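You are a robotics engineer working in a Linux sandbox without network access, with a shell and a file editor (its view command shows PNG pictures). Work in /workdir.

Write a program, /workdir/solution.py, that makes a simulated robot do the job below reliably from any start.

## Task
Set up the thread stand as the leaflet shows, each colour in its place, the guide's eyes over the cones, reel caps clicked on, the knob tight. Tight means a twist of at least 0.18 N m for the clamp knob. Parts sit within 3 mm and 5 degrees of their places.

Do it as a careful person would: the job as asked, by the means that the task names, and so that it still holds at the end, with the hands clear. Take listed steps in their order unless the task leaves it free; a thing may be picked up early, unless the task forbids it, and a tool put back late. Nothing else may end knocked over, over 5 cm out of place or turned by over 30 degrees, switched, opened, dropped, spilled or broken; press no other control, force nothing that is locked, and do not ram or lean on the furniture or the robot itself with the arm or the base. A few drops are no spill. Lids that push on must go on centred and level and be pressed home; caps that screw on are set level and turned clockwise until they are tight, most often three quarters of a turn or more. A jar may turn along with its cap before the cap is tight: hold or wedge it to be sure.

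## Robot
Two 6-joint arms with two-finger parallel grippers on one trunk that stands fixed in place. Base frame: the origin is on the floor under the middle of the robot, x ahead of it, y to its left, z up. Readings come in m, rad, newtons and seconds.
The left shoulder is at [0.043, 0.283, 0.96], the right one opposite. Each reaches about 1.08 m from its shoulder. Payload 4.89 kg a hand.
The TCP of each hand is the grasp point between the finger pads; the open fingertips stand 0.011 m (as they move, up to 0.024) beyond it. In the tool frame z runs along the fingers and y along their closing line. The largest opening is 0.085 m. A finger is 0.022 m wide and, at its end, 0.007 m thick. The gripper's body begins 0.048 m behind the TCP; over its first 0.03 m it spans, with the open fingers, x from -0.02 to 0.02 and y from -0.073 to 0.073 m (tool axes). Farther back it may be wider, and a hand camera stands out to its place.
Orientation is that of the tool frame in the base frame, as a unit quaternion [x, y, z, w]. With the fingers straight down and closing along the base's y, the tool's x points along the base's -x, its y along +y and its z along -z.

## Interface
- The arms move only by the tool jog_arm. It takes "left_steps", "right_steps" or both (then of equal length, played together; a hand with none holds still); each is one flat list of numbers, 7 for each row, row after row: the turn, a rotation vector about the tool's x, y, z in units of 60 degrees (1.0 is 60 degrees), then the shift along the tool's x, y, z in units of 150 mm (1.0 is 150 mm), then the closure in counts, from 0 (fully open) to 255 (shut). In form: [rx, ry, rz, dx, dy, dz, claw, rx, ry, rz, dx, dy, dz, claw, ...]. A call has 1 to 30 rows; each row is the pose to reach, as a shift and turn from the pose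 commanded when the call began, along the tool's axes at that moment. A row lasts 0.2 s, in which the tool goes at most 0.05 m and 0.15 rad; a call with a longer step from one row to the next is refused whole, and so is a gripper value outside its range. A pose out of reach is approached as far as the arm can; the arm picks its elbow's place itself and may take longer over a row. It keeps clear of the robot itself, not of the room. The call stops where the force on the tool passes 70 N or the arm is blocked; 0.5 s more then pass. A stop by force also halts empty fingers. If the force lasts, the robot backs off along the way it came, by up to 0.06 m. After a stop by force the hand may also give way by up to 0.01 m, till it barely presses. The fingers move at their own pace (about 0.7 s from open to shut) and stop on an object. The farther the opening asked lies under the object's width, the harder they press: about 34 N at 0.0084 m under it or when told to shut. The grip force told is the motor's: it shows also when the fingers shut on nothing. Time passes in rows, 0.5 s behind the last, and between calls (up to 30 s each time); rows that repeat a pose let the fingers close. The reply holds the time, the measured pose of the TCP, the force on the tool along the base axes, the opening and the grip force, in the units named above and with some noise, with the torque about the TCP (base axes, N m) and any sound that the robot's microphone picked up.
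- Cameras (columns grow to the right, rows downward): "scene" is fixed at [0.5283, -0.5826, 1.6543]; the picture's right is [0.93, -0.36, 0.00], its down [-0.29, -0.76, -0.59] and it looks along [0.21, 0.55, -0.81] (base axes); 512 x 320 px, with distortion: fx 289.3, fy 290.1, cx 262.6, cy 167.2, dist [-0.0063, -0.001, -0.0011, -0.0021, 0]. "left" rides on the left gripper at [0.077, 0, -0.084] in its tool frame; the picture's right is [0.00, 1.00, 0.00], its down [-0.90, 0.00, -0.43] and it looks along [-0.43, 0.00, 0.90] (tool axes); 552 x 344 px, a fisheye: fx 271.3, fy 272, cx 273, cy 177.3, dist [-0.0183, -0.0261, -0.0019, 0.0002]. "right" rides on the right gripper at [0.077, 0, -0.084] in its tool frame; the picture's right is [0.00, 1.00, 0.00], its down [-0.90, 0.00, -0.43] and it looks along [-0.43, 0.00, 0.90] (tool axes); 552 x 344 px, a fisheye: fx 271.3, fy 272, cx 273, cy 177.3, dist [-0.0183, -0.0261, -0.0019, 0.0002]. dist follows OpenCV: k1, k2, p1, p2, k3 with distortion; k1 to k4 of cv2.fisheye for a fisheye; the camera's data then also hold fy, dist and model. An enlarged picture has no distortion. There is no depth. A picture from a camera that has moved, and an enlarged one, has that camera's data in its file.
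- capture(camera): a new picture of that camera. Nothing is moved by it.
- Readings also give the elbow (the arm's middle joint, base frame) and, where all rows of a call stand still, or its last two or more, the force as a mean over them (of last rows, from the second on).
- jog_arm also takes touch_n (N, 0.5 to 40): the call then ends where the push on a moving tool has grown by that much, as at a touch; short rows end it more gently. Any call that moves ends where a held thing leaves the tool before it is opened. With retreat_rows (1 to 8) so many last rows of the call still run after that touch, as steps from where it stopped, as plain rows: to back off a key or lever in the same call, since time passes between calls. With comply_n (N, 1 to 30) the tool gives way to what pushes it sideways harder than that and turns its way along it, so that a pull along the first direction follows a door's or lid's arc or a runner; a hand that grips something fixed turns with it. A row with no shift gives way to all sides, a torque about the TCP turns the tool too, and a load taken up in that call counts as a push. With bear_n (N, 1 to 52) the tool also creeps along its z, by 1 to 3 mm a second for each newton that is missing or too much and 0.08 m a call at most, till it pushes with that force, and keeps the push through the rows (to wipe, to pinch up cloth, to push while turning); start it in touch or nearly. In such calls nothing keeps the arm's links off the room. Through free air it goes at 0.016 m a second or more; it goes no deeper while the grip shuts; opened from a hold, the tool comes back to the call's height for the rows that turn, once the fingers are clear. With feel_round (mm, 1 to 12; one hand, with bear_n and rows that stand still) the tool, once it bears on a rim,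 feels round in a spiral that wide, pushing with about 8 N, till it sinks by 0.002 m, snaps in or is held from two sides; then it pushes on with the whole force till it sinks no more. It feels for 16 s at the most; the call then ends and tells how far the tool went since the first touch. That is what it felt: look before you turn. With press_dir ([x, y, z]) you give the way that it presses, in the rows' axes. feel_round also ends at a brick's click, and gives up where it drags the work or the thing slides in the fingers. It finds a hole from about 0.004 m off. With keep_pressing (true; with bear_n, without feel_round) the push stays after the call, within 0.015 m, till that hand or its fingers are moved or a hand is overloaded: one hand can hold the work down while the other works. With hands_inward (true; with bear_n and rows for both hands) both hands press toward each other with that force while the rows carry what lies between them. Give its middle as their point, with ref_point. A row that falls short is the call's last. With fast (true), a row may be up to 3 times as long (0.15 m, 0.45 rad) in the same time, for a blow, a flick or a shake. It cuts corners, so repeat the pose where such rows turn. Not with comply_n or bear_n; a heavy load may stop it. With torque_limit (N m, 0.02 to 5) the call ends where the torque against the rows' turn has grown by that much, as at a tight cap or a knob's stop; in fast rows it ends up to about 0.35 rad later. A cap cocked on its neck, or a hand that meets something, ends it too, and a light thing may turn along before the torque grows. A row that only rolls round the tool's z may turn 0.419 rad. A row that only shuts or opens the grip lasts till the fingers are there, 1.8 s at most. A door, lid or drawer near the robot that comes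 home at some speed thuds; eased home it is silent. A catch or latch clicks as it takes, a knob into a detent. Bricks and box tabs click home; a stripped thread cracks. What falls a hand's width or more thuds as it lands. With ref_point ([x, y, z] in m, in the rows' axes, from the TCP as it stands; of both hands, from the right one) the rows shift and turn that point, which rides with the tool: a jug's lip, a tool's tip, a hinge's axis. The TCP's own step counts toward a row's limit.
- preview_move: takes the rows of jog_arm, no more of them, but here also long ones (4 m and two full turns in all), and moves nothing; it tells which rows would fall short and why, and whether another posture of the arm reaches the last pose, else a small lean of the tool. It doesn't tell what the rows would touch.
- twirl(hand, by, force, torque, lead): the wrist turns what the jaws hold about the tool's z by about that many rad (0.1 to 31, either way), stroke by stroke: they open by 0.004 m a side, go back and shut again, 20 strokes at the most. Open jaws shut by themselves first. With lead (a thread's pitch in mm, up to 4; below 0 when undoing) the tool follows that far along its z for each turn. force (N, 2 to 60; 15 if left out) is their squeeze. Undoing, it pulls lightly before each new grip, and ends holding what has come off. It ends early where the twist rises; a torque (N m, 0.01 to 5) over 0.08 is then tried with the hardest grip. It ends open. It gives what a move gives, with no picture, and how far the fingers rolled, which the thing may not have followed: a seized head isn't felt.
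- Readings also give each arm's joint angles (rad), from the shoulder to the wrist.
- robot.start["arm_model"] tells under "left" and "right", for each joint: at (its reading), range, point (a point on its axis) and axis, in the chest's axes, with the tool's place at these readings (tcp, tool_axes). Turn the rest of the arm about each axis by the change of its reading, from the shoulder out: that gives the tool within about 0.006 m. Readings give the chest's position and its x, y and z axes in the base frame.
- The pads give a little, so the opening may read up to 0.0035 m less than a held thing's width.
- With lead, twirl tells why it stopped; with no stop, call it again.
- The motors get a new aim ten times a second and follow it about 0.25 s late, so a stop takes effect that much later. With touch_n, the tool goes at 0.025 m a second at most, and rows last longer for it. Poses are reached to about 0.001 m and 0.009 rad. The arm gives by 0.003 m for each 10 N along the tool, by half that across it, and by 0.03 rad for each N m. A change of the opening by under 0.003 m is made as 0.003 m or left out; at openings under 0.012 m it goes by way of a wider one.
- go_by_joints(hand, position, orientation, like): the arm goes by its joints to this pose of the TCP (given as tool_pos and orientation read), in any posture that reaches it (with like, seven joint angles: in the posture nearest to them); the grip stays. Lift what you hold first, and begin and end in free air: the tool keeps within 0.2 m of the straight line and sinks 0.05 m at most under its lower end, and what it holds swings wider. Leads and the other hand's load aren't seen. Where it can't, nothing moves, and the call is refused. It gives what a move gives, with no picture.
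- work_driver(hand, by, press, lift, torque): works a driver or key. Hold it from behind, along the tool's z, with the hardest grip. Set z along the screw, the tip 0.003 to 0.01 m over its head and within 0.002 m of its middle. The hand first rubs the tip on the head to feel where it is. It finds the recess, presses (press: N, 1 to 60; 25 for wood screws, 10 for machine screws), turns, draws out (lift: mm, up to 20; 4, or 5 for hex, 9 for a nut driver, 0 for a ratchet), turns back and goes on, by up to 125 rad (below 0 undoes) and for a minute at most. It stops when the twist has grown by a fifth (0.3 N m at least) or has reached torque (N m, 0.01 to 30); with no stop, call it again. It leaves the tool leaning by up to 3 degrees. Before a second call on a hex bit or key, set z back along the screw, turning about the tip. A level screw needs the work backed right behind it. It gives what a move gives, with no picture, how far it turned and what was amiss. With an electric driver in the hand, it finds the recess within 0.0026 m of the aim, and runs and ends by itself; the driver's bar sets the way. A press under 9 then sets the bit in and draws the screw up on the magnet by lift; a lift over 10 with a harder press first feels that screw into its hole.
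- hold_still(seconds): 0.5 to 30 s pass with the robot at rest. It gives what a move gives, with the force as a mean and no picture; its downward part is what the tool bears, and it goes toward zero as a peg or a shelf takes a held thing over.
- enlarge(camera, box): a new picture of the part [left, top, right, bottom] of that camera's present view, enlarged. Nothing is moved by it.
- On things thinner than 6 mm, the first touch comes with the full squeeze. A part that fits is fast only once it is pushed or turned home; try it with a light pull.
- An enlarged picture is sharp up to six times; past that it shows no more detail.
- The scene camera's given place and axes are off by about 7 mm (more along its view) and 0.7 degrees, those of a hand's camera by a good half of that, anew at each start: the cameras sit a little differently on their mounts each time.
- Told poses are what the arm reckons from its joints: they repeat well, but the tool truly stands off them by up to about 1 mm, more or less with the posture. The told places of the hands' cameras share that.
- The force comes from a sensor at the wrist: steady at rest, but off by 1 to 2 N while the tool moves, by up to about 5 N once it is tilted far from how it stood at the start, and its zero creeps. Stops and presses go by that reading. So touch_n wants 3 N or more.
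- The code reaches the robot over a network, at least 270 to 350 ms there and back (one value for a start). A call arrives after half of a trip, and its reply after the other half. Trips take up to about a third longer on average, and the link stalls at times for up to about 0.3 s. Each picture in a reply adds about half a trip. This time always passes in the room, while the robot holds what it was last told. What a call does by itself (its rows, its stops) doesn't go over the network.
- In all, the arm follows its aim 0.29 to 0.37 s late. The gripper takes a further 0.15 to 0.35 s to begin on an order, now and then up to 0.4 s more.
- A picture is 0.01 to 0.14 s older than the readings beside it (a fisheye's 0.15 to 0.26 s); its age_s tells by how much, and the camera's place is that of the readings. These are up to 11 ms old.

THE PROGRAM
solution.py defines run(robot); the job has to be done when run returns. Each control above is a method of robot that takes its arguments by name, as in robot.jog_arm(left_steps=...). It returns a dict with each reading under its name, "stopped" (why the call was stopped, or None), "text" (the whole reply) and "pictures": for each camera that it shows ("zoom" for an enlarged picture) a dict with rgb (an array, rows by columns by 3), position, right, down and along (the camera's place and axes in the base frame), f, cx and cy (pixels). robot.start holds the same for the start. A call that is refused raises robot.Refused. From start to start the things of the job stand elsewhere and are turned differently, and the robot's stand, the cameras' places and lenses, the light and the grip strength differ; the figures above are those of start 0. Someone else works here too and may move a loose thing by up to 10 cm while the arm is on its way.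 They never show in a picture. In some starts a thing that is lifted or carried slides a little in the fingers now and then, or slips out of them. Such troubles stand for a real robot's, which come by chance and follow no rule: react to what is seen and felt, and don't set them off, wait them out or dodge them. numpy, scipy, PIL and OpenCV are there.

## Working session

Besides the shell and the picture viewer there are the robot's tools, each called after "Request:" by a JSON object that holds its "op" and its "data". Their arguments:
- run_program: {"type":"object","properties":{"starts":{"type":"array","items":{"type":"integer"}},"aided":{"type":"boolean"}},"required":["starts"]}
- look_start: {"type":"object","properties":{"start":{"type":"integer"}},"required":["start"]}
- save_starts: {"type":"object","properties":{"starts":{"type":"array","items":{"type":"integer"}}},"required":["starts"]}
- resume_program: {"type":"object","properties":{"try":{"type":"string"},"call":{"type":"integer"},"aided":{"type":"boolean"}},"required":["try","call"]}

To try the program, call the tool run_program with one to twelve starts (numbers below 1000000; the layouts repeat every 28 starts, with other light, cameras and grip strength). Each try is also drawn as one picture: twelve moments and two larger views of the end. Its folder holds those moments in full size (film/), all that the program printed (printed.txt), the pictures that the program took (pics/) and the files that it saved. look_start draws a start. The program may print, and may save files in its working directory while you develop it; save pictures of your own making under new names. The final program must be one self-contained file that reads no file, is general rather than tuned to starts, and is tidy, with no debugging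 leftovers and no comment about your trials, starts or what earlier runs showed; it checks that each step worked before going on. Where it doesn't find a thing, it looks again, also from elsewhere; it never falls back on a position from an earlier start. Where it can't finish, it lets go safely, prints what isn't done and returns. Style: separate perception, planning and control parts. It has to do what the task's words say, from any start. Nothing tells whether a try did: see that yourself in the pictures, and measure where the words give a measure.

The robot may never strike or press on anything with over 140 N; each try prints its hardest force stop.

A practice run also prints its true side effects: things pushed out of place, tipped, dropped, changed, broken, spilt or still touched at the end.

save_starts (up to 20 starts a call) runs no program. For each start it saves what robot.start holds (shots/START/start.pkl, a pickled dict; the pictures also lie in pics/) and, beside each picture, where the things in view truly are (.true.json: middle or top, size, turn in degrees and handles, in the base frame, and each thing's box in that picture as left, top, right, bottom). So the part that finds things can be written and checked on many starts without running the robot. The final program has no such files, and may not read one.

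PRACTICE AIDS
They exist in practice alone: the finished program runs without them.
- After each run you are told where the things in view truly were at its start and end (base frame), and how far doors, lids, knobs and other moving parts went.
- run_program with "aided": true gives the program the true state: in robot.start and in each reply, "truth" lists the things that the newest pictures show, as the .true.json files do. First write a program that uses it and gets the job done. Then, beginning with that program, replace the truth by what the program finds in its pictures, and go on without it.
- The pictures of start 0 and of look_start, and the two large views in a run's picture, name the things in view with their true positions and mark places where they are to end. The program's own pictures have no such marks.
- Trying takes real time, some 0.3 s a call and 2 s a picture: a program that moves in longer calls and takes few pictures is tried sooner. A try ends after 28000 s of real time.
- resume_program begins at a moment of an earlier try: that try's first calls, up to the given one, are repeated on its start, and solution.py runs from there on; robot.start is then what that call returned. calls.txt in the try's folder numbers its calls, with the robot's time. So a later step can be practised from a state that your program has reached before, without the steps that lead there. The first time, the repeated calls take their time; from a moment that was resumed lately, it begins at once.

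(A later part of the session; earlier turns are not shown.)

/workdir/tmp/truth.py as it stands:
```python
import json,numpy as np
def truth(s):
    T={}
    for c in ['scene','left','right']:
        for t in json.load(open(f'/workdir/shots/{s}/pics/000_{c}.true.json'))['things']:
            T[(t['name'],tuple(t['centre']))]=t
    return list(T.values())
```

```bash
cd /workdir; sed -n 1,300p dev/e_job.py
```

```text
# ======================================================================================
# The job
# ======================================================================================

OVER_PARTS, OVER_MAST = 0.135, 0.25  # heights over the table that clear the loose parts, and the mast
ATTEMPTS, MOST_MOVES = 9, 6
SEATED = 0.003  # a part that stops no higher than this over its seat is home
TIGHT, GENTLE = 0.34, 0.07  # N m: what the knob is tightened with, and what cannot loosen it
MOST_TURNS = 11
# Sets of views of the table: the camera's place (y toward the hand's own side), azimuth and lean in degrees.
LOOKOUTS = [[((0.56, 0.14, 1.25), 0, 14), ((0.56, 0.42, 1.25), 0, 14)],
            [((0.72, 0.52, 1.22), -65, 4), ((0.66, 0.08, 1.22), 35, 0)],
            [((0.68, 0.32, 1.20), -20, 20), ((0.50, 0.25, 1.20), 10, -5)]]


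class Job:
    """What is known of the table, and the steps that change it."""

    def __init__(self, robot):
        self.arms = {hand: Arm(robot, hand) for hand in HANDS}
        self.busy = None
        self.things = []
        self.filled = {}  # the part that is mounted at each place
        self.top = None
        self.plan = None
        self.wary = True
        self.trouble_spot = None
        JOB.append(self); self.info = ""  # DEV

    def one(self, kind):
        return next((thing for thing in self.things if thing.kind == kind), None)

    @property
    def mounted(self):
        return list(self.filled.values())

    @property
    def loose(self):
        return [thing for thing in self.things if thing.kind != "base" and thing not in self.mounted]

    @property
    def holding(self):
        return next((arm for arm in self.arms.values() if arm.held), None)

    # ---- Getting about

    def travel(self, arm, goal, headroom=OVER_MAST):
        arm.move(plan_route(arm.body, arm.aim, goal, self.things, headroom))

    def park(self, arm):
        self.travel(arm, Pose([0.42, SIDE[arm.hand] * 0.5, 1.12], tool_axes(0, 0)))

    def engage(self, hand):
        """Gives that arm, after the other one has got out of its way."""
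        if self.busy not in (None, hand):
            self.park(self.arms[self.busy])
        self.busy = hand
        return self.arms[hand]

    # ---- Looking

    def overview(self, lookouts):
        views = []
        for hand in sorted(HANDS[::-1], key=lambda hand: hand != self.busy):
            arm = self.engage(hand)
            for place, azimuth, lean in lookouts:
                axes = tool_axes(SIDE[hand] * azimuth * DEG, lean * DEG)
                goal = Pose(np.array(place) * [1, SIDE[hand], 1] - axes @ CAMERA_PLACE, axes)
                if arm.held:
                    goal = goal.raised(max(TABLE_HEIGHT + OVER_MAST + arm.body.depth(goal) - goal.p[2], 0))
                else:
                    arm.set_opening(WIDEST)
                self.travel(arm, within_reach(hand, goal))
                views.append(arm.look(past_load=True))
        return views

    def close_views(self, base):
        views = []
        for hand in sorted(HANDS, key=lambda hand: hand != self.busy):
            arm = self.engage(hand)
            for distance in (0.34, 0.38, 0.42, 0.46):
                goal = within_reach(hand, viewpoint(base.pose.p, distance, -SIDE[hand] * 85 * DEG, 10 * DEG))
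                if arm.body.room(goal, skin_of(self.things)) > 0.04:
                    break
            self.travel(arm, goal)
            views.append(arm.look(MEDIUM))
        return views

    def survey(self):
        """Calibrates the cameras on the base, finds the kit and reads the leaflet; gives the places in order."""
        mounts = [arm.mount for arm in self.arms.values()]
        for lookouts in [LOOKOUTS[0]] + LOOKOUTS:
            for mount in mounts:
                mount[:] = 0
            views = self.overview(lookouts)
            self.top = table_top(views)
            base = find_base(views, self.top)
            if not base or calibrate(base, views, mounts) < 0.7:
                continue
            self.things = [base]
            self.take_stock(views)
            support = calibrate(base, views + self.close_views(base), mounts, self.things[1:])
            say("calibrated %.2f" % support, base.pose.p, "%.1f" % (base.pose.yaw / DEG), mm(mounts[0]), mm(mounts[1]))  # DEV
            if support > 0.78:
                break
        else:
            raise Setback("the base could not be made out")
        for lookouts in LOOKOUTS[1:] + [None]:
            self.take_stock(views)
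            leaflet = self.one("leaflet")
            cones = leaflet and read_colours(leaflet, views, CONE_COLOURS, CONE_DRAWINGS)
            reels = leaflet and read_colours(leaflet, views, REEL_COLOURS, REEL_DRAWINGS)
            if cones and reels and not self.missing():
                return assembly_places(cones, reels)
            say("survey again:", self.missing(), cones, reels)  # DEV
            if lookouts:
                views = views[-4:] * bool(self.missing()) + self.overview(lookouts)
        raise Setback(f"not made out: {', '.join(self.missing()) or 'the colours on the leaflet'}")

    def missing(self):
        """The kinds of which fewer are accounted for than the kit has."""
        known = [thing.kind for thing in self.things] + [arm.held.kind for arm in self.arms.values() if arm.held]
        return [kind for kind, count in EXPECTED.items() for _ in range(count - known.count(kind))]

    def look_closely(self, target, subject=None):
        arm = self.engage("left" if target[1] > 0 else "right")
        arm.set_opening(WIDEST)
        views = []
        for tool in vantage_points(arm.hand, target, self.things, subject):
            self.travel(arm, tool, OVER_PARTS)
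            views.append(arm.look())
        return views

    def examine(self, kind, patches):
        """Looks closely at patches that may be a part of that kind, however it lies; tells whether one of them is."""
        best = Fit(None)
        for patch in patches:
            fit = locate_fallen(kind, patch, self.look_closely(patch.p), self.things)
            say("   examined", kind, "sup %.2f" % fit.support, fit.count, fit.pose.p, "tilt %.0f" % (fit.pose.tilt / DEG))  # DEV
            if fit.support > 0.6 and fit.count > 40 and not overlaps(Thing(kind, fit.pose), self.things):
                best = max(best, fit, key=Fit.weight)
            if best.support > 0.72 and best.count > 80:
                break
        if best.count:
            self.things.append(Thing(kind, best.pose))
        return best.count > 0

    def take_stock(self, views, closely=False):
        """Keeps the loose things that are still where they were, and looks for the others.

        Parts that may have fallen over are told from afar by their colour alone and then looked at `closely`.
        """
        for thing in self.loose:
            fit = locate_loose(thing, views, self.things)
            if fit.support > least_support(thing.kind):
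                thing.pose = fit.pose
            elif fit.count > 20:
                self.things.remove(thing)
        for kind in dict.fromkeys(self.missing()):
            if kind == "mast" and self.one("block"):
                fit = locate_mast(self.one("block").pose.raised(MAST_IN_BLOCK), views, self.things)
                self.things += [Thing(kind, fit.pose)] * int(fit.support > least_support(kind))
            elif kind != "mast" and not (closely and kind in FALLEN):
                self.things += find(kind, self.missing().count(kind), views, self.things, self.top)
        for kind in [kind for kind in self.missing() if closely and kind in FALLEN]:
            self.examine(kind, traces(kind, views, self.things, self.top, self.trouble_spot)[:3])
        for t in self.things: note("   ", t.kind, t.pose.p, "%.0f" % (t.pose.yaw / DEG))  # DEV

    def look_round(self, wanted):
        """Looks over the table anew, from other places too as long as something is not found."""
        for lookouts in LOOKOUTS:
            views = self.overview(lookouts)
            base = self.one("base")
            fit = locate_loose(base, views, self.things)
            if fit.support < 0.7:
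                found = find_base(views, self.top, base, self.mounted)
                fit = locate_loose(found, views, []) if found else fit
            self.move_base(fit.pose)
            self.take_stock(views, closely=not self.holding)
            say("   looked round: base %.2f" % fit.support, "missing", self.missing())  # DEV
            if fit.support > 0.45 and not set(self.missing()) - {"block", "leaflet"}:
                return
        if wanted in self.missing() and not any(thing.kind == wanted for thing in self.loose):
            raise Failure(f"the {wanted} is not to be found")

    def move_base(self, pose):
        base = self.one("base")
        for thing in self.mounted:
            thing.pose = pose * base.pose.inverse() * thing.pose
        base.pose = pose

    def track(self, kind, view, hiding=()):
        """Brings the pose of a host up to date."""
        host = self.one(kind)
        yaws = np.arange(-7, 8) * DEG if kind == "guide" else (0.0,)
        fit = fit_pose(host, [view], self.things + list(hiding), HOST_SPREADS[kind], 0.005, yaws)
        note("track", kind, show(fit, host.pose))  # DEV
        if fit.count < 20:
            return
        if fit.support < 0.5:
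            raise Setback(f"the {kind} is not where it was")
        if kind == "base":
            self.move_base(fit.pose)
        else:
            host.pose = fit.pose

    def watch(self, view, place, hiding=()):
        """Objects if something has turned up near where the hand is going."""
        area = strangers(view, self.things + list(hiding), place, self.top)
        if area: note("strangers", area * 1e6)  # DEV
        if self.wary and area > 0.0004:
            raise Setback("something has been moved")

    # ---- Taking a part

    def refit(self, part, view):
        fit = locate_loose(part, [view], self.things)
        note("refit", part.kind, show(fit, part.pose))  # DEV
        if fit.count < (60 if part.toppled else 20):
            return
        if fit.support < least_support(part.kind) - 0.1 * part.toppled:
            self.things.remove(part)
            raise Setback(f"the {part.kind} is not where it was")
        turned = abs(wrap(fit.pose.yaw - part.pose.yaw)) > 1
        part.pose = fit.pose
        if turned:
            raise Setback(f"the {part.kind} stands the other way round")

    def take(self, plan):
        arm, part = self.engage(plan.hand), plan.part
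        arm.set_opening(plan.grip.to_take)
        grasp = part.pose * plan.take
        lowest = grasp.p[2] - arm.body.depth(grasp)
        over, high = part.skin()[:, 2].max() + 0.02 - lowest, TABLE_HEIGHT + OVER_PARTS - lowest
        self.travel(arm, within_reach(arm.hand, grasp.raised(max(over, high))), OVER_PARTS)
        view = arm.look()
        self.refit(part, view)
        self.watch(view, part.middle)
        if high > over + 0.02:
            arm.move(glide(arm.aim, within_reach(arm.hand, (part.pose * plan.take).raised(over)), 0.02))
            self.refit(part, arm.look(MEDIUM))
        grasp = part.pose * plan.take
        arm.move(glide(arm.aim, within_reach(arm.hand, grasp.raised(over - 0.012))))
        arm.approach(grasp)
        arm.grip(0)
        if not -0.004 < arm.opening - plan.grip.width < 0.003:
            arm.grip(plan.grip.to_take)
            raise Setback(f"the fingers did not close on the {part.kind}")
        in_hand = arm.tool.inverse() * part.pose
        arm.held = Thing(part.kind, in_hand.shifted([0, -in_hand.apply(plan.grip.point)[1], 0]))
        self.things.remove(part)
        self.plan = plan
        seat = plan.place.pose(self.things)
        on_host = np.linalg.norm((part.pose.p - seat.p)[:2]) < 0.01
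        arm.rise(max(LIFT * (0.5 + 0.5 * (part.kind == "mast")),
                     on_host * (seat.p[2] + plan.place.rise + 0.01 - part.pose.p[2])), 0.01)

    # ---- Putting it in its place

    def still_holds(self, arm):
        if arm.held and arm.opening < self.plan.grip.width - 0.005:
            arm.held = None
        return arm.held is not None

    def sight(self, arm, place, height_known=False):
        """Looks at the part in the fingers and at its host; gives the tool's pose that seats the part."""
        if not self.still_holds(arm):
            raise Setback(f"the {place.kind} has slipped from the fingers")
        view = arm.look()
        fit = locate_held(arm.held, view, self.things, height_known)
        note("held", place.kind, show(fit, arm.load.pose), "in tool", mm(view.tool.local(fit.pose.p) - arm.held.pose.p))  # DEV
        if fit.support > 0.45:
            arm.held.pose = view.tool.inverse() * fit.pose
        if place.host:
            self.track(place.host, view, [arm.load])
        seat, yaw = place.pose(self.things).p, arm.load.pose.yaw
        self.watch(view, seat, [arm.load])
        if place.host and place.kind in PERIODS:
            yaw += wrap(self.one("base").pose.yaw - yaw, PERIODS[place.kind])
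        return Pose(seat, yaw_turn(yaw)) * arm.held.pose.inverse()

    def lower(self, arm, goal, top, bottom, marks, force=5.0):
        """Lowers the part from `top` toward `bottom` over its seat till it touches; gives the height reached."""
        arm.feel_along([goal.raised(height) for height in descent(top, bottom, marks)], force)
        return arm.tool.p[2] - goal.p[2]

    def enter(self, arm, place, goal, bottom):
        """Sets the part onto its host, trying beside the aim where it meets the rim; gives the height reached."""
        for tries, shift in enumerate([np.zeros(3)] + search_pattern(azimuth_of(goal))):
            aim, top = goal.shifted(shift), max(place.rise + 0.004, arm.aim.p[2] - goal.p[2])
            arm.move([aim.raised(top)])
            height = self.lower(arm, aim, top, bottom, (place.rise, bottom + 0.006))
            note("enter", tries, mm(shift), "height", mm(height))  # DEV
            if not place.host or height < place.rise - BITES.get(place.kind, 0.006):
                self.tries = tries  # DEV
                return goal, height
            if tries:
                arm.rise(0.004)
```

```bash
cd /workdir; sed -n 300,570p dev/e_job.py; cat tmp/t57.py tmp/t58.py; cat dev/off.py
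```

```text
                arm.rise(0.004)
            else:
                goal = self.sight_again(arm, place, place.rise - height)
        raise Setback(f"the {place.kind} does not go on")

    def sight_again(self, arm, place, higher):
        """The part has met its host's top, which tells that it is so much higher in the fingers than was thought."""
        arm.held.pose = arm.tool.inverse() * slide_along_sight(arm.load.pose, arm.tool, higher)
        arm.rise(HOVER)
        arm.move([arm.aim.shifted(self.sidestep(place))])
        return self.sight(arm, place, height_known=True)

    def sidestep(self, place):
        """The guide would hide the mast, so it is looked at from beside it."""
        return -0.035 * self.one("base").pose.R[:, 1] * (place.host == "mast")

    def press_home(self, arm, place, goal, height):
        """Brings a part that is on its host the rest of the way down."""
        if place.kind == "cap":
            for force in (15, 24, 32):
                arm.bear_down(force, 4)
                if arm.heard("snap"):
                    return
            raise Setback("the cap does not click on")
        for _ in range(3):
            if height < SEATED + self.plan.drop:
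                return
            arm.aim = arm.tool
            eased = Pose([*arm.aim.p[:2], goal.p[2]], arm.aim.R)
            height = self.lower(arm, eased, height, self.plan.drop or -0.006, (0,), 8.0)
            note("press", mm(height))  # DEV
        if height > place.rise - 0.015 and place.kind == "mast":
            raise Setback("the mast does not go down")

    def let_go(self, arm, pose):
        """Leaves the part, which should now be at that pose, and lifts the hand clear of it."""
        part = Thing(arm.held.kind, pose)
        arm.grip(self.plan.grip.to_leave)
        arm.aim, arm.held = arm.tool, None
        self.things.append(part)
        arm.rise(max(part.skin()[:, 2].max() + 0.02 - (arm.aim.p[2] - arm.body.depth(arm.aim)), 0.02))
        return part

    def put(self, arm):
        """Sets the held part down as planned; gives it, and whether it was felt to reach its seat."""
        plan, place = self.plan, self.plan.place
        hover = (place.pose(self.things) * plan.put).raised(place.hover)
        self.travel(arm, hover.shifted(self.sidestep(place)), OVER_PARTS)
        goal = self.sight(arm, place)
        goal, height = self.enter(arm, place, goal, plan.drop or -0.007)
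        first = height  # DEV
        if place.host and place.kind != "knob":
            self.press_home(arm, place, goal, height)
        self.info = "%s %s%d tries %d h %.1f>%.1f" % (place.kind, arm.hand[0], round(np.arcsin(-plan.take.R[2, 0]) / DEG), self.tries, 1000 * first, 1000 * (arm.tool.p[2] - goal.p[2]))  # DEV
        felt_home = arm.tool.p[2] - goal.p[2] < SEATED
        return self.let_go(arm, goal * arm.held.pose), felt_home

    def turn_over(self, arm):
        """Sets a part that had toppled down in its new way, and looks how it has settled."""
        goal = self.plan.place.seat * self.plan.put
        self.travel(arm, goal.raised(HOVER), OVER_PARTS)
        self.lower(arm, goal, HOVER, -0.002, (0,), 4.0)
        part = self.let_go(arm, arm.load.pose)
        self.things.remove(part)
        heading = np.arctan2(part.pose.R[1, 2], part.pose.R[0, 2])
        if not self.examine(part.kind, [Pose(part.pose.apply(FALLEN[part.kind][1] * UP), yaw_turn(heading))]):
            raise Setback(f"the {part.kind} has not stayed where it was set down")

    def confirm(self, part, place, views, felt_home):
        """Counts the part as mounted if the views show it in its place; gives where they show it, if anywhere."""
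        for view in views:
            self.track("base", view)
        seat = Pose(place.pose(self.things).p, part.pose.R)
        fit = locate_seated(Thing(part.kind, seat), place.rise, views, [t for t in self.things if t is not part])
        off = seat.inverse() * fit.pose
        say(self.info, "| sup %.2f" % fit.support, fit.count, mm(off.p), "tilt %.1f yaw %.1f" % (off.tilt / DEG, off.yaw / DEG))  # DEV
        self.info = "again"  # DEV
        if fit.count < 25 or fit.support < (0.6 if felt_home else 0.68):
            return None
        highest = 0.01 if part.kind in ("knob", "mast") else SEATED + 0.002 * felt_home
        if np.linalg.norm(off.p[:2]) < 0.004 and off.p[2] < highest and off.tilt < 5 * DEG:
            part.pose = fit.pose if part.kind == "guide" else place.pose(self.things)
            self.filled[place] = part
        return fit.pose

    def examine_place(self, part, place, felt_home=False):
        """Takes a close look at a part that is thought to be at its place: it sits, is stuck or is not there."""
        shown = self.confirm(part, place, self.look_closely(part.middle, part), felt_home)
        if not shown:
            self.things.remove(part)
        elif place not in self.filled:
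            part.pose = shown

    def check(self, arm, part, place, felt_home):
        """Looks whether the part sits in its place, from elsewhere too if that leaves doubt."""
        self.confirm(part, place, [arm.look()], felt_home)
        if place not in self.filled:
            self.examine_place(part, place, felt_home)
        if place not in self.filled:
            raise Setback(f"the {part.kind} does not sit in its place")

    def fit_part(self, place):
        """One try at a step of the leaflet; the part may have to be stood up or brought nearer first."""
        for moves in itertools.count():
            if place in self.filled:
                return
            if moves == MOST_MOVES:
                raise Setback(f"the {place.kind} could not be brought to its place")
            if not self.holding:
                plan = plan_step(place, self.loose, self.things, self.top)
                if not plan:
                    raise Setback(f"there is no way to bring the {place.kind} to its place")
                note("==", place.kind, plan.hand, "cost %.1f" % plan.cost, plan.grip, plan.drop, plan.place.host)  # DEV
                self.take(plan)
            elif not self.plan.turning:
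                self.plan = replan_put(self.plan, self.holding.held, place, self.things, self.top)
            arm = self.engage(self.plan.hand)
            if self.plan.turning:
                self.turn_over(arm)
                continue
            part, felt_home = self.put(arm)
            if self.plan.place is place:
                self.check(arm, part, place, felt_home)
            else: say("staged", self.info)  # DEV

    # ---- The knob

    def inspect_knob(self, arm, place):
        """Looks at the top of the mast; gives the knob's height over the guide and the guide's turn on the base."""
        view, knob = arm.look(), self.one("knob")
        self.track("base", view)
        self.track("guide", view)
        seat = Pose(self.one("guide").pose.apply(GUIDE_TOP * UP))
        fit = locate_seated(Thing("knob", seat), 0.01, [view], [t for t in self.things if t is not knob])
        note("knob", show(fit, seat))  # DEV
        if fit.support < least_support("knob"):
            del self.filled[place]
            raise Setback("the knob is not on the mast")
        knob.pose = Pose([*(seat.p + fit.pose.p)[:2] / 2, seat.p[2]])
        say("knob height %.1f, guide askew %.1f" % (1000 * (fit.pose.p[2] - seat.p[2]), wrap(self.one("guide").pose.yaw - self.one("base").pose.yaw) / DEG))  # DEV
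        return fit.pose.p[2] - seat.p[2], wrap(self.one("guide").pose.yaw - self.one("base").pose.yaw)

    def go_to_knob(self, place):
        """Brings the open hand over the knob; gives the arm and the strokes that it can make there."""
        self.fit_part(place)
        strokes = plan_strokes(self.one("knob"), self.things)
        if not strokes:
            raise Setback("there is no way to turn the knob")
        arm = self.engage(strokes.hand)
        arm.set_opening(KNOB_GRIP.to_take)
        self.travel(arm, (Pose(self.one("knob").pose.p) * strokes.tool).raised(LIFT), OVER_PARTS)
        return arm, strokes

    def straddle_knob(self, arm, strokes):
        """Lowers the open fingers round the knob; gives its axis and the tool's pose."""
        axis = self.one("knob").pose.p
        start = Pose(axis) * strokes.tool
        arm.move([start.raised(0.026)])
        arm.approach(start)
        return axis, start

    def tighten(self, place):
        """Screws the knob down stroke by stroke; once it binds, it is wrenched tight."""
        arm, strokes = self.go_to_knob(place)
        binding = self.inspect_knob(arm, place)[0] < 0.0015
        axis, start = self.straddle_knob(arm, strokes)
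        turned, limit = 0.0, 0.55 * TIGHT
        while not (binding and arm.wrench(axis, -20 * DEG, TIGHT)):
            if binding:
                limit = min(limit + 0.1 * TIGHT, TIGHT)
            else:
                arm.grip(0)
            if abs(arm.opening - KNOB_GRIP.width) > 0.004 or turned > MOST_TURNS * 2 * np.pi:
                arm.grip(KNOB_GRIP.to_take)
                raise Setback("the knob does not get tight")
            binding = not binding and bool(arm.swing(axis, -strokes.sweep, 0.13, torque_limit=limit))
            swept = wrap(azimuth_of(start) - azimuth_of(arm.tool))
            turned += swept
            note("stroke %.0f" % (swept / DEG), binding)  # DEV
            arm.grip(KNOB_GRIP.width + 0.012)
            arm.swing(axis, swept, 0.135)
            arm.follow([start])
        say("tight after %.2f turns" % (turned / 2 / np.pi))  # DEV
        arm.grip(KNOB_GRIP.to_take)
        arm.rise(LIFT)
        if self.inspect_knob(arm, place)[0] > 0.0035:
            raise Setback("the knob is not down on the guide")

    def straighten(self, place):
        """Tightening turns the guide as far as the mast has play; the mast is turned back, with little torque."""
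        arm, strokes = self.go_to_knob(place)
        askew = self.inspect_knob(arm, place)[1]
        for _ in range(3):
            if abs(askew) < 1.5 * DEG:
                return
            axis, start = self.straddle_knob(arm, strokes)
            play_used_up = arm.wrench(axis, -askew, GENTLE)
            arm.grip(KNOB_GRIP.to_take)
            arm.move([start.raised(LIFT)])
            askew = self.inspect_knob(arm, place)[1]
            if play_used_up and abs(askew) < 3 * DEG:
                return
        if abs(askew) > 4 * DEG:
            raise Setback("the guide stands askew")

    # ---- The whole

    def persist(self, action, place):
        """Does a step; after a setback it frees the hand, looks over the table and tries again."""
        for attempt in range(ATTEMPTS):
            self.wary = attempt == 0
            try:
                if attempt:
                    self.back_off()
                    self.look_for_lost(place)
                    self.look_round(place.kind)
                return action(place)
            except Setback as setback:
                print(f"{place.kind}: {setback}")
                note("SETBACK", setback)  # DEV
        raise Failure(f"the {place.kind} could not be fitted")

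    def back_off(self):
        arm = self.arms[self.busy]
        self.still_holds(arm)
        arm.aim, self.trouble_spot = arm.tool, arm.tool.p
        arm.follow([within_reach(arm.hand, pose) for pose in glide(arm.aim, arm.aim.raised(LIFT), 0.01)])

    def look_for_lost(self, place):
        """A part that is lost right over its place may have dropped into it."""
        seat = place.pose(self.things).p
        if place.kind in self.missing() and not self.holding and np.linalg.norm((self.trouble_spot - seat)[:2]) < 0.05:
            self.things.append(Thing(place.kind, Pose(seat, self.one("base").pose.R)))
            self.examine_place(self.things[-1], place)

    def withdraw(self):
        """Sets down what a hand still holds, and takes the hands away."""
        for arm in sorted(self.arms.values(), key=lambda arm: arm.hand != self.busy):
            if self.still_holds(arm) and self.plan.turning:
                self.turn_over(self.engage(arm.hand))
            elif arm.held:
                self.wary = False
                self.plan = replan_put(self.plan, arm.held, None, self.things, self.top)
                self.put(self.engage(arm.hand))
        if self.busy:
            self.park(self.arms[self.busy])


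def run(robot):
    job = Job(robot)
    to_do = ["find the kit"]
    try:
        places = job.survey()
        steps = [(f"fit the {place.kind}", job.fit_part, place) for place in places]
        steps += [("tighten the knob", job.tighten, places[-1]), ("straighten the guide", job.straighten, places[-1])]
        to_do = [name for name, _, _ in steps]
        for _, action, place in steps:
            job.persist(action, place)
            to_do.pop(0)
    except (Setback, Failure, robot.Refused) as reason:
        print(f"Stopped: {reason}. Not done: {', '.join(to_do)}.")
    try:
        job.withdraw()
    except (Setback, robot.Refused) as reason:
        print(f"The hands could not be taken away: {reason}.")
    if not to_do:
        print("The thread stand is set up.")
exec(open('/workdir/dev/off.py').read())
V=runviews('/workdir/runs/028_start9'); top=table_top(V[:4]); th=V[84].things
ims=[draw(v,[],[],1) for v in V[80:84]]
m=map_of('pink',0.022,V[80:84],[t for t in th if t.kind!='base']); m0=map_of('pink',0.022,V[80:84]); it=inner_top(top,th)
i,j=np.round((np.array([.639,-.024])-GRID[0,0])/CELL).astype(int)
np.set_printoptions(precision=1)
print(m0[i-5:i+6,j-5:j+6],m[i-5:i+6,j-5:j+6],it[i-5:i+6,j])
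print([(t.kind,t.pose.p) for t in th if t.kind=='guide'])
L=open('/workdir/runs/028_start14/log.txt').read().splitlines()
idx=[int([k for k in L[:n] if k.startswith('  view')][-1].split()[1]) for n,l in enumerate(L) if l.startswith('track mast')]
V=runviews('/workdir/runs/028_start14')
for k in idx[1:3]+idx[-2:]:
    v=V[k]; ims.append(draw(v,[t for t in v.things if t.kind in('mast','base')],v.things,1))
sheet([cv2.resize(i,(500,500)) for i in ims],4)
exec(open('/workdir/dev/off.py').read())
ims=[]
for d,j in (('028_start9',80),('028_start9',84),('028_start9',88),('025_start5',17),('021_start139',82),('025_start25',7)):
    V=runviews('/workdir/runs/'+d); top=table_top(V[:4]); th=V[min(j+4,len(V)-1)].things
    m=map_of(None,0.02,V[j:j+4],th)*inner_top(top,th)
    ims.append(cv2.resize(np.uint8(np.dstack([top*60,m*255,(m>0.55)*255])),None,fx=1.5,fy=1.5))
sheet(ims,3)
"""offline helpers"""
import sys,glob,json,re,time,pickle
sys.path.insert(0,'/workdir/tmp')
from truth import truth
for f in sorted(glob.glob('/workdir/dev/[a-e]_*.py')): exec(compile(open(f).read(),f,'exec'))
np.set_printoptions(precision=4,suppress=True,linewidth=170)
CAM_R=np.array([[0,1,0],[-0.9029,0,-0.4299],[-0.4299,0,0.9029]]).T
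def load(f,mount=None,opening=0.085):
    j=json.load(open(f[:-4]+'.json')); j['rgb']=cv2.imread(f)[:,:,::-1]
    v=View(j,None,opening,np.zeros(6) if mount is None else mount); v.tool=v.told*Pose(CAMERA_PLACE,CAM_R).inverse(); v.name=f
    return v
NAMES={'thread stand base':'base','cone holder':'holder','red overlock cone':'red cone','yellow overlock cone':'yellow cone','blue overlock cone':'blue cone','green cotton reel':'green reel','purple cotton reel':'purple reel','pin cushion':'cushion','guide mast':'mast','thread guide':'guide','reel cap':'cap','clamp knob':'knob'}
def true_things(s):
    out=[]
    for t in truth(s%28):
        if t['name'] not in NAMES: continue
        k=NAMES[t['name']]; P=Pose([*t['centre'][:2],t['foot_top_z'][0]],yaw_turn(t['yaw']*DEG))
        if k=='guide': P=P*Pose([0,0.0235,0])
        out.append(Thing(k,P))
        if k=='mast': out.append(Thing('block',P.raised(-0.006)))
    return out
def draw(view,things,others=None,scale=2,crop=None):
    im=(view.rgb[:,:,::-1]*255).astype(np.uint8).copy()
    im[view.open_to_view()<0.5,0]=90
    im=cv2.resize(im,None,fx=scale,fy=scale,interpolation=cv2.INTER_CUBIC)
    for t in things:
        e=EdgeSet.of_thing(view,t,[o for o in (others if others is not None else things) if o is not t])
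        if not len(e): continue
        e.match(t.pose,2.5); ok=(e.found>0.5)&(np.abs(e.misfit(t.pose))<1.5)
        for u,o in zip(e.projected(t.pose)[0],ok):
            cv2.circle(im,tuple(np.round(((u+0.5)*scale-0.5)*8).astype(int)),int(5*scale),(0,255,0) if o else (0,0,255),-1,cv2.LINE_AA,3)
    return im
def sheet(ims,cols,f='/workdir/tmp/g.png'):
    ims=list(ims)
    while len(ims)%cols: ims.append(ims[0]*0)
    cv2.imwrite(f,np.vstack([np.hstack(ims[i:i+cols]) for i in range(0,len(ims),cols)]))
def survey_views(d):
    F=sorted(glob.glob(d+'/pics/*zoom.png')); m={h:np.zeros(6) for h in HANDS}
    return [load(f,m['right' if i in(1,3) else 'left']) for i,f in enumerate(F)],m

def calviews(d):
    s=int(d.split('start')[1]); vs,m=survey_views(d); M,p,R=pickle.load(open(f'/workdir/tmp/cal{s}.pkl','rb'))
    for h in HANDS: m[h][:]=M[h]
    return s,vs
def layout(s):
    T=true_things(s); L=pickle.load(open('/workdir/tmp/leaflets.pkl','rb'))
    T.append(Thing('leaflet',Pose(*L[s]) if s in L else Pose([1.04,0.03,0.742],yaw_turn(-np.pi/2)@turn([np.pi/3,0,0]))))
    return T
def runviews(d):
    F=sorted(glob.glob(d+'/pics/*zoom.png')); V=pickle.load(open(d+'/views.pkl','rb')); out=[]
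    F=F[len(F)-len(V):] if len(F)>len(V) else F
    for f,r in zip(F,V):
        v=load(f,r['mount'].copy(),r['opening']); v.tool=Pose(*r['tool']); v.hand=r['hand']
        v.things=[Thing(k,Pose(p,R)) for k,p,R in r['things']]
        v.held=r['held'] and Thing(r['held'][0],Pose(*r['held'][1:])); out.append(v)
    return out
def note(*a): pass
def say(*a): pass
```

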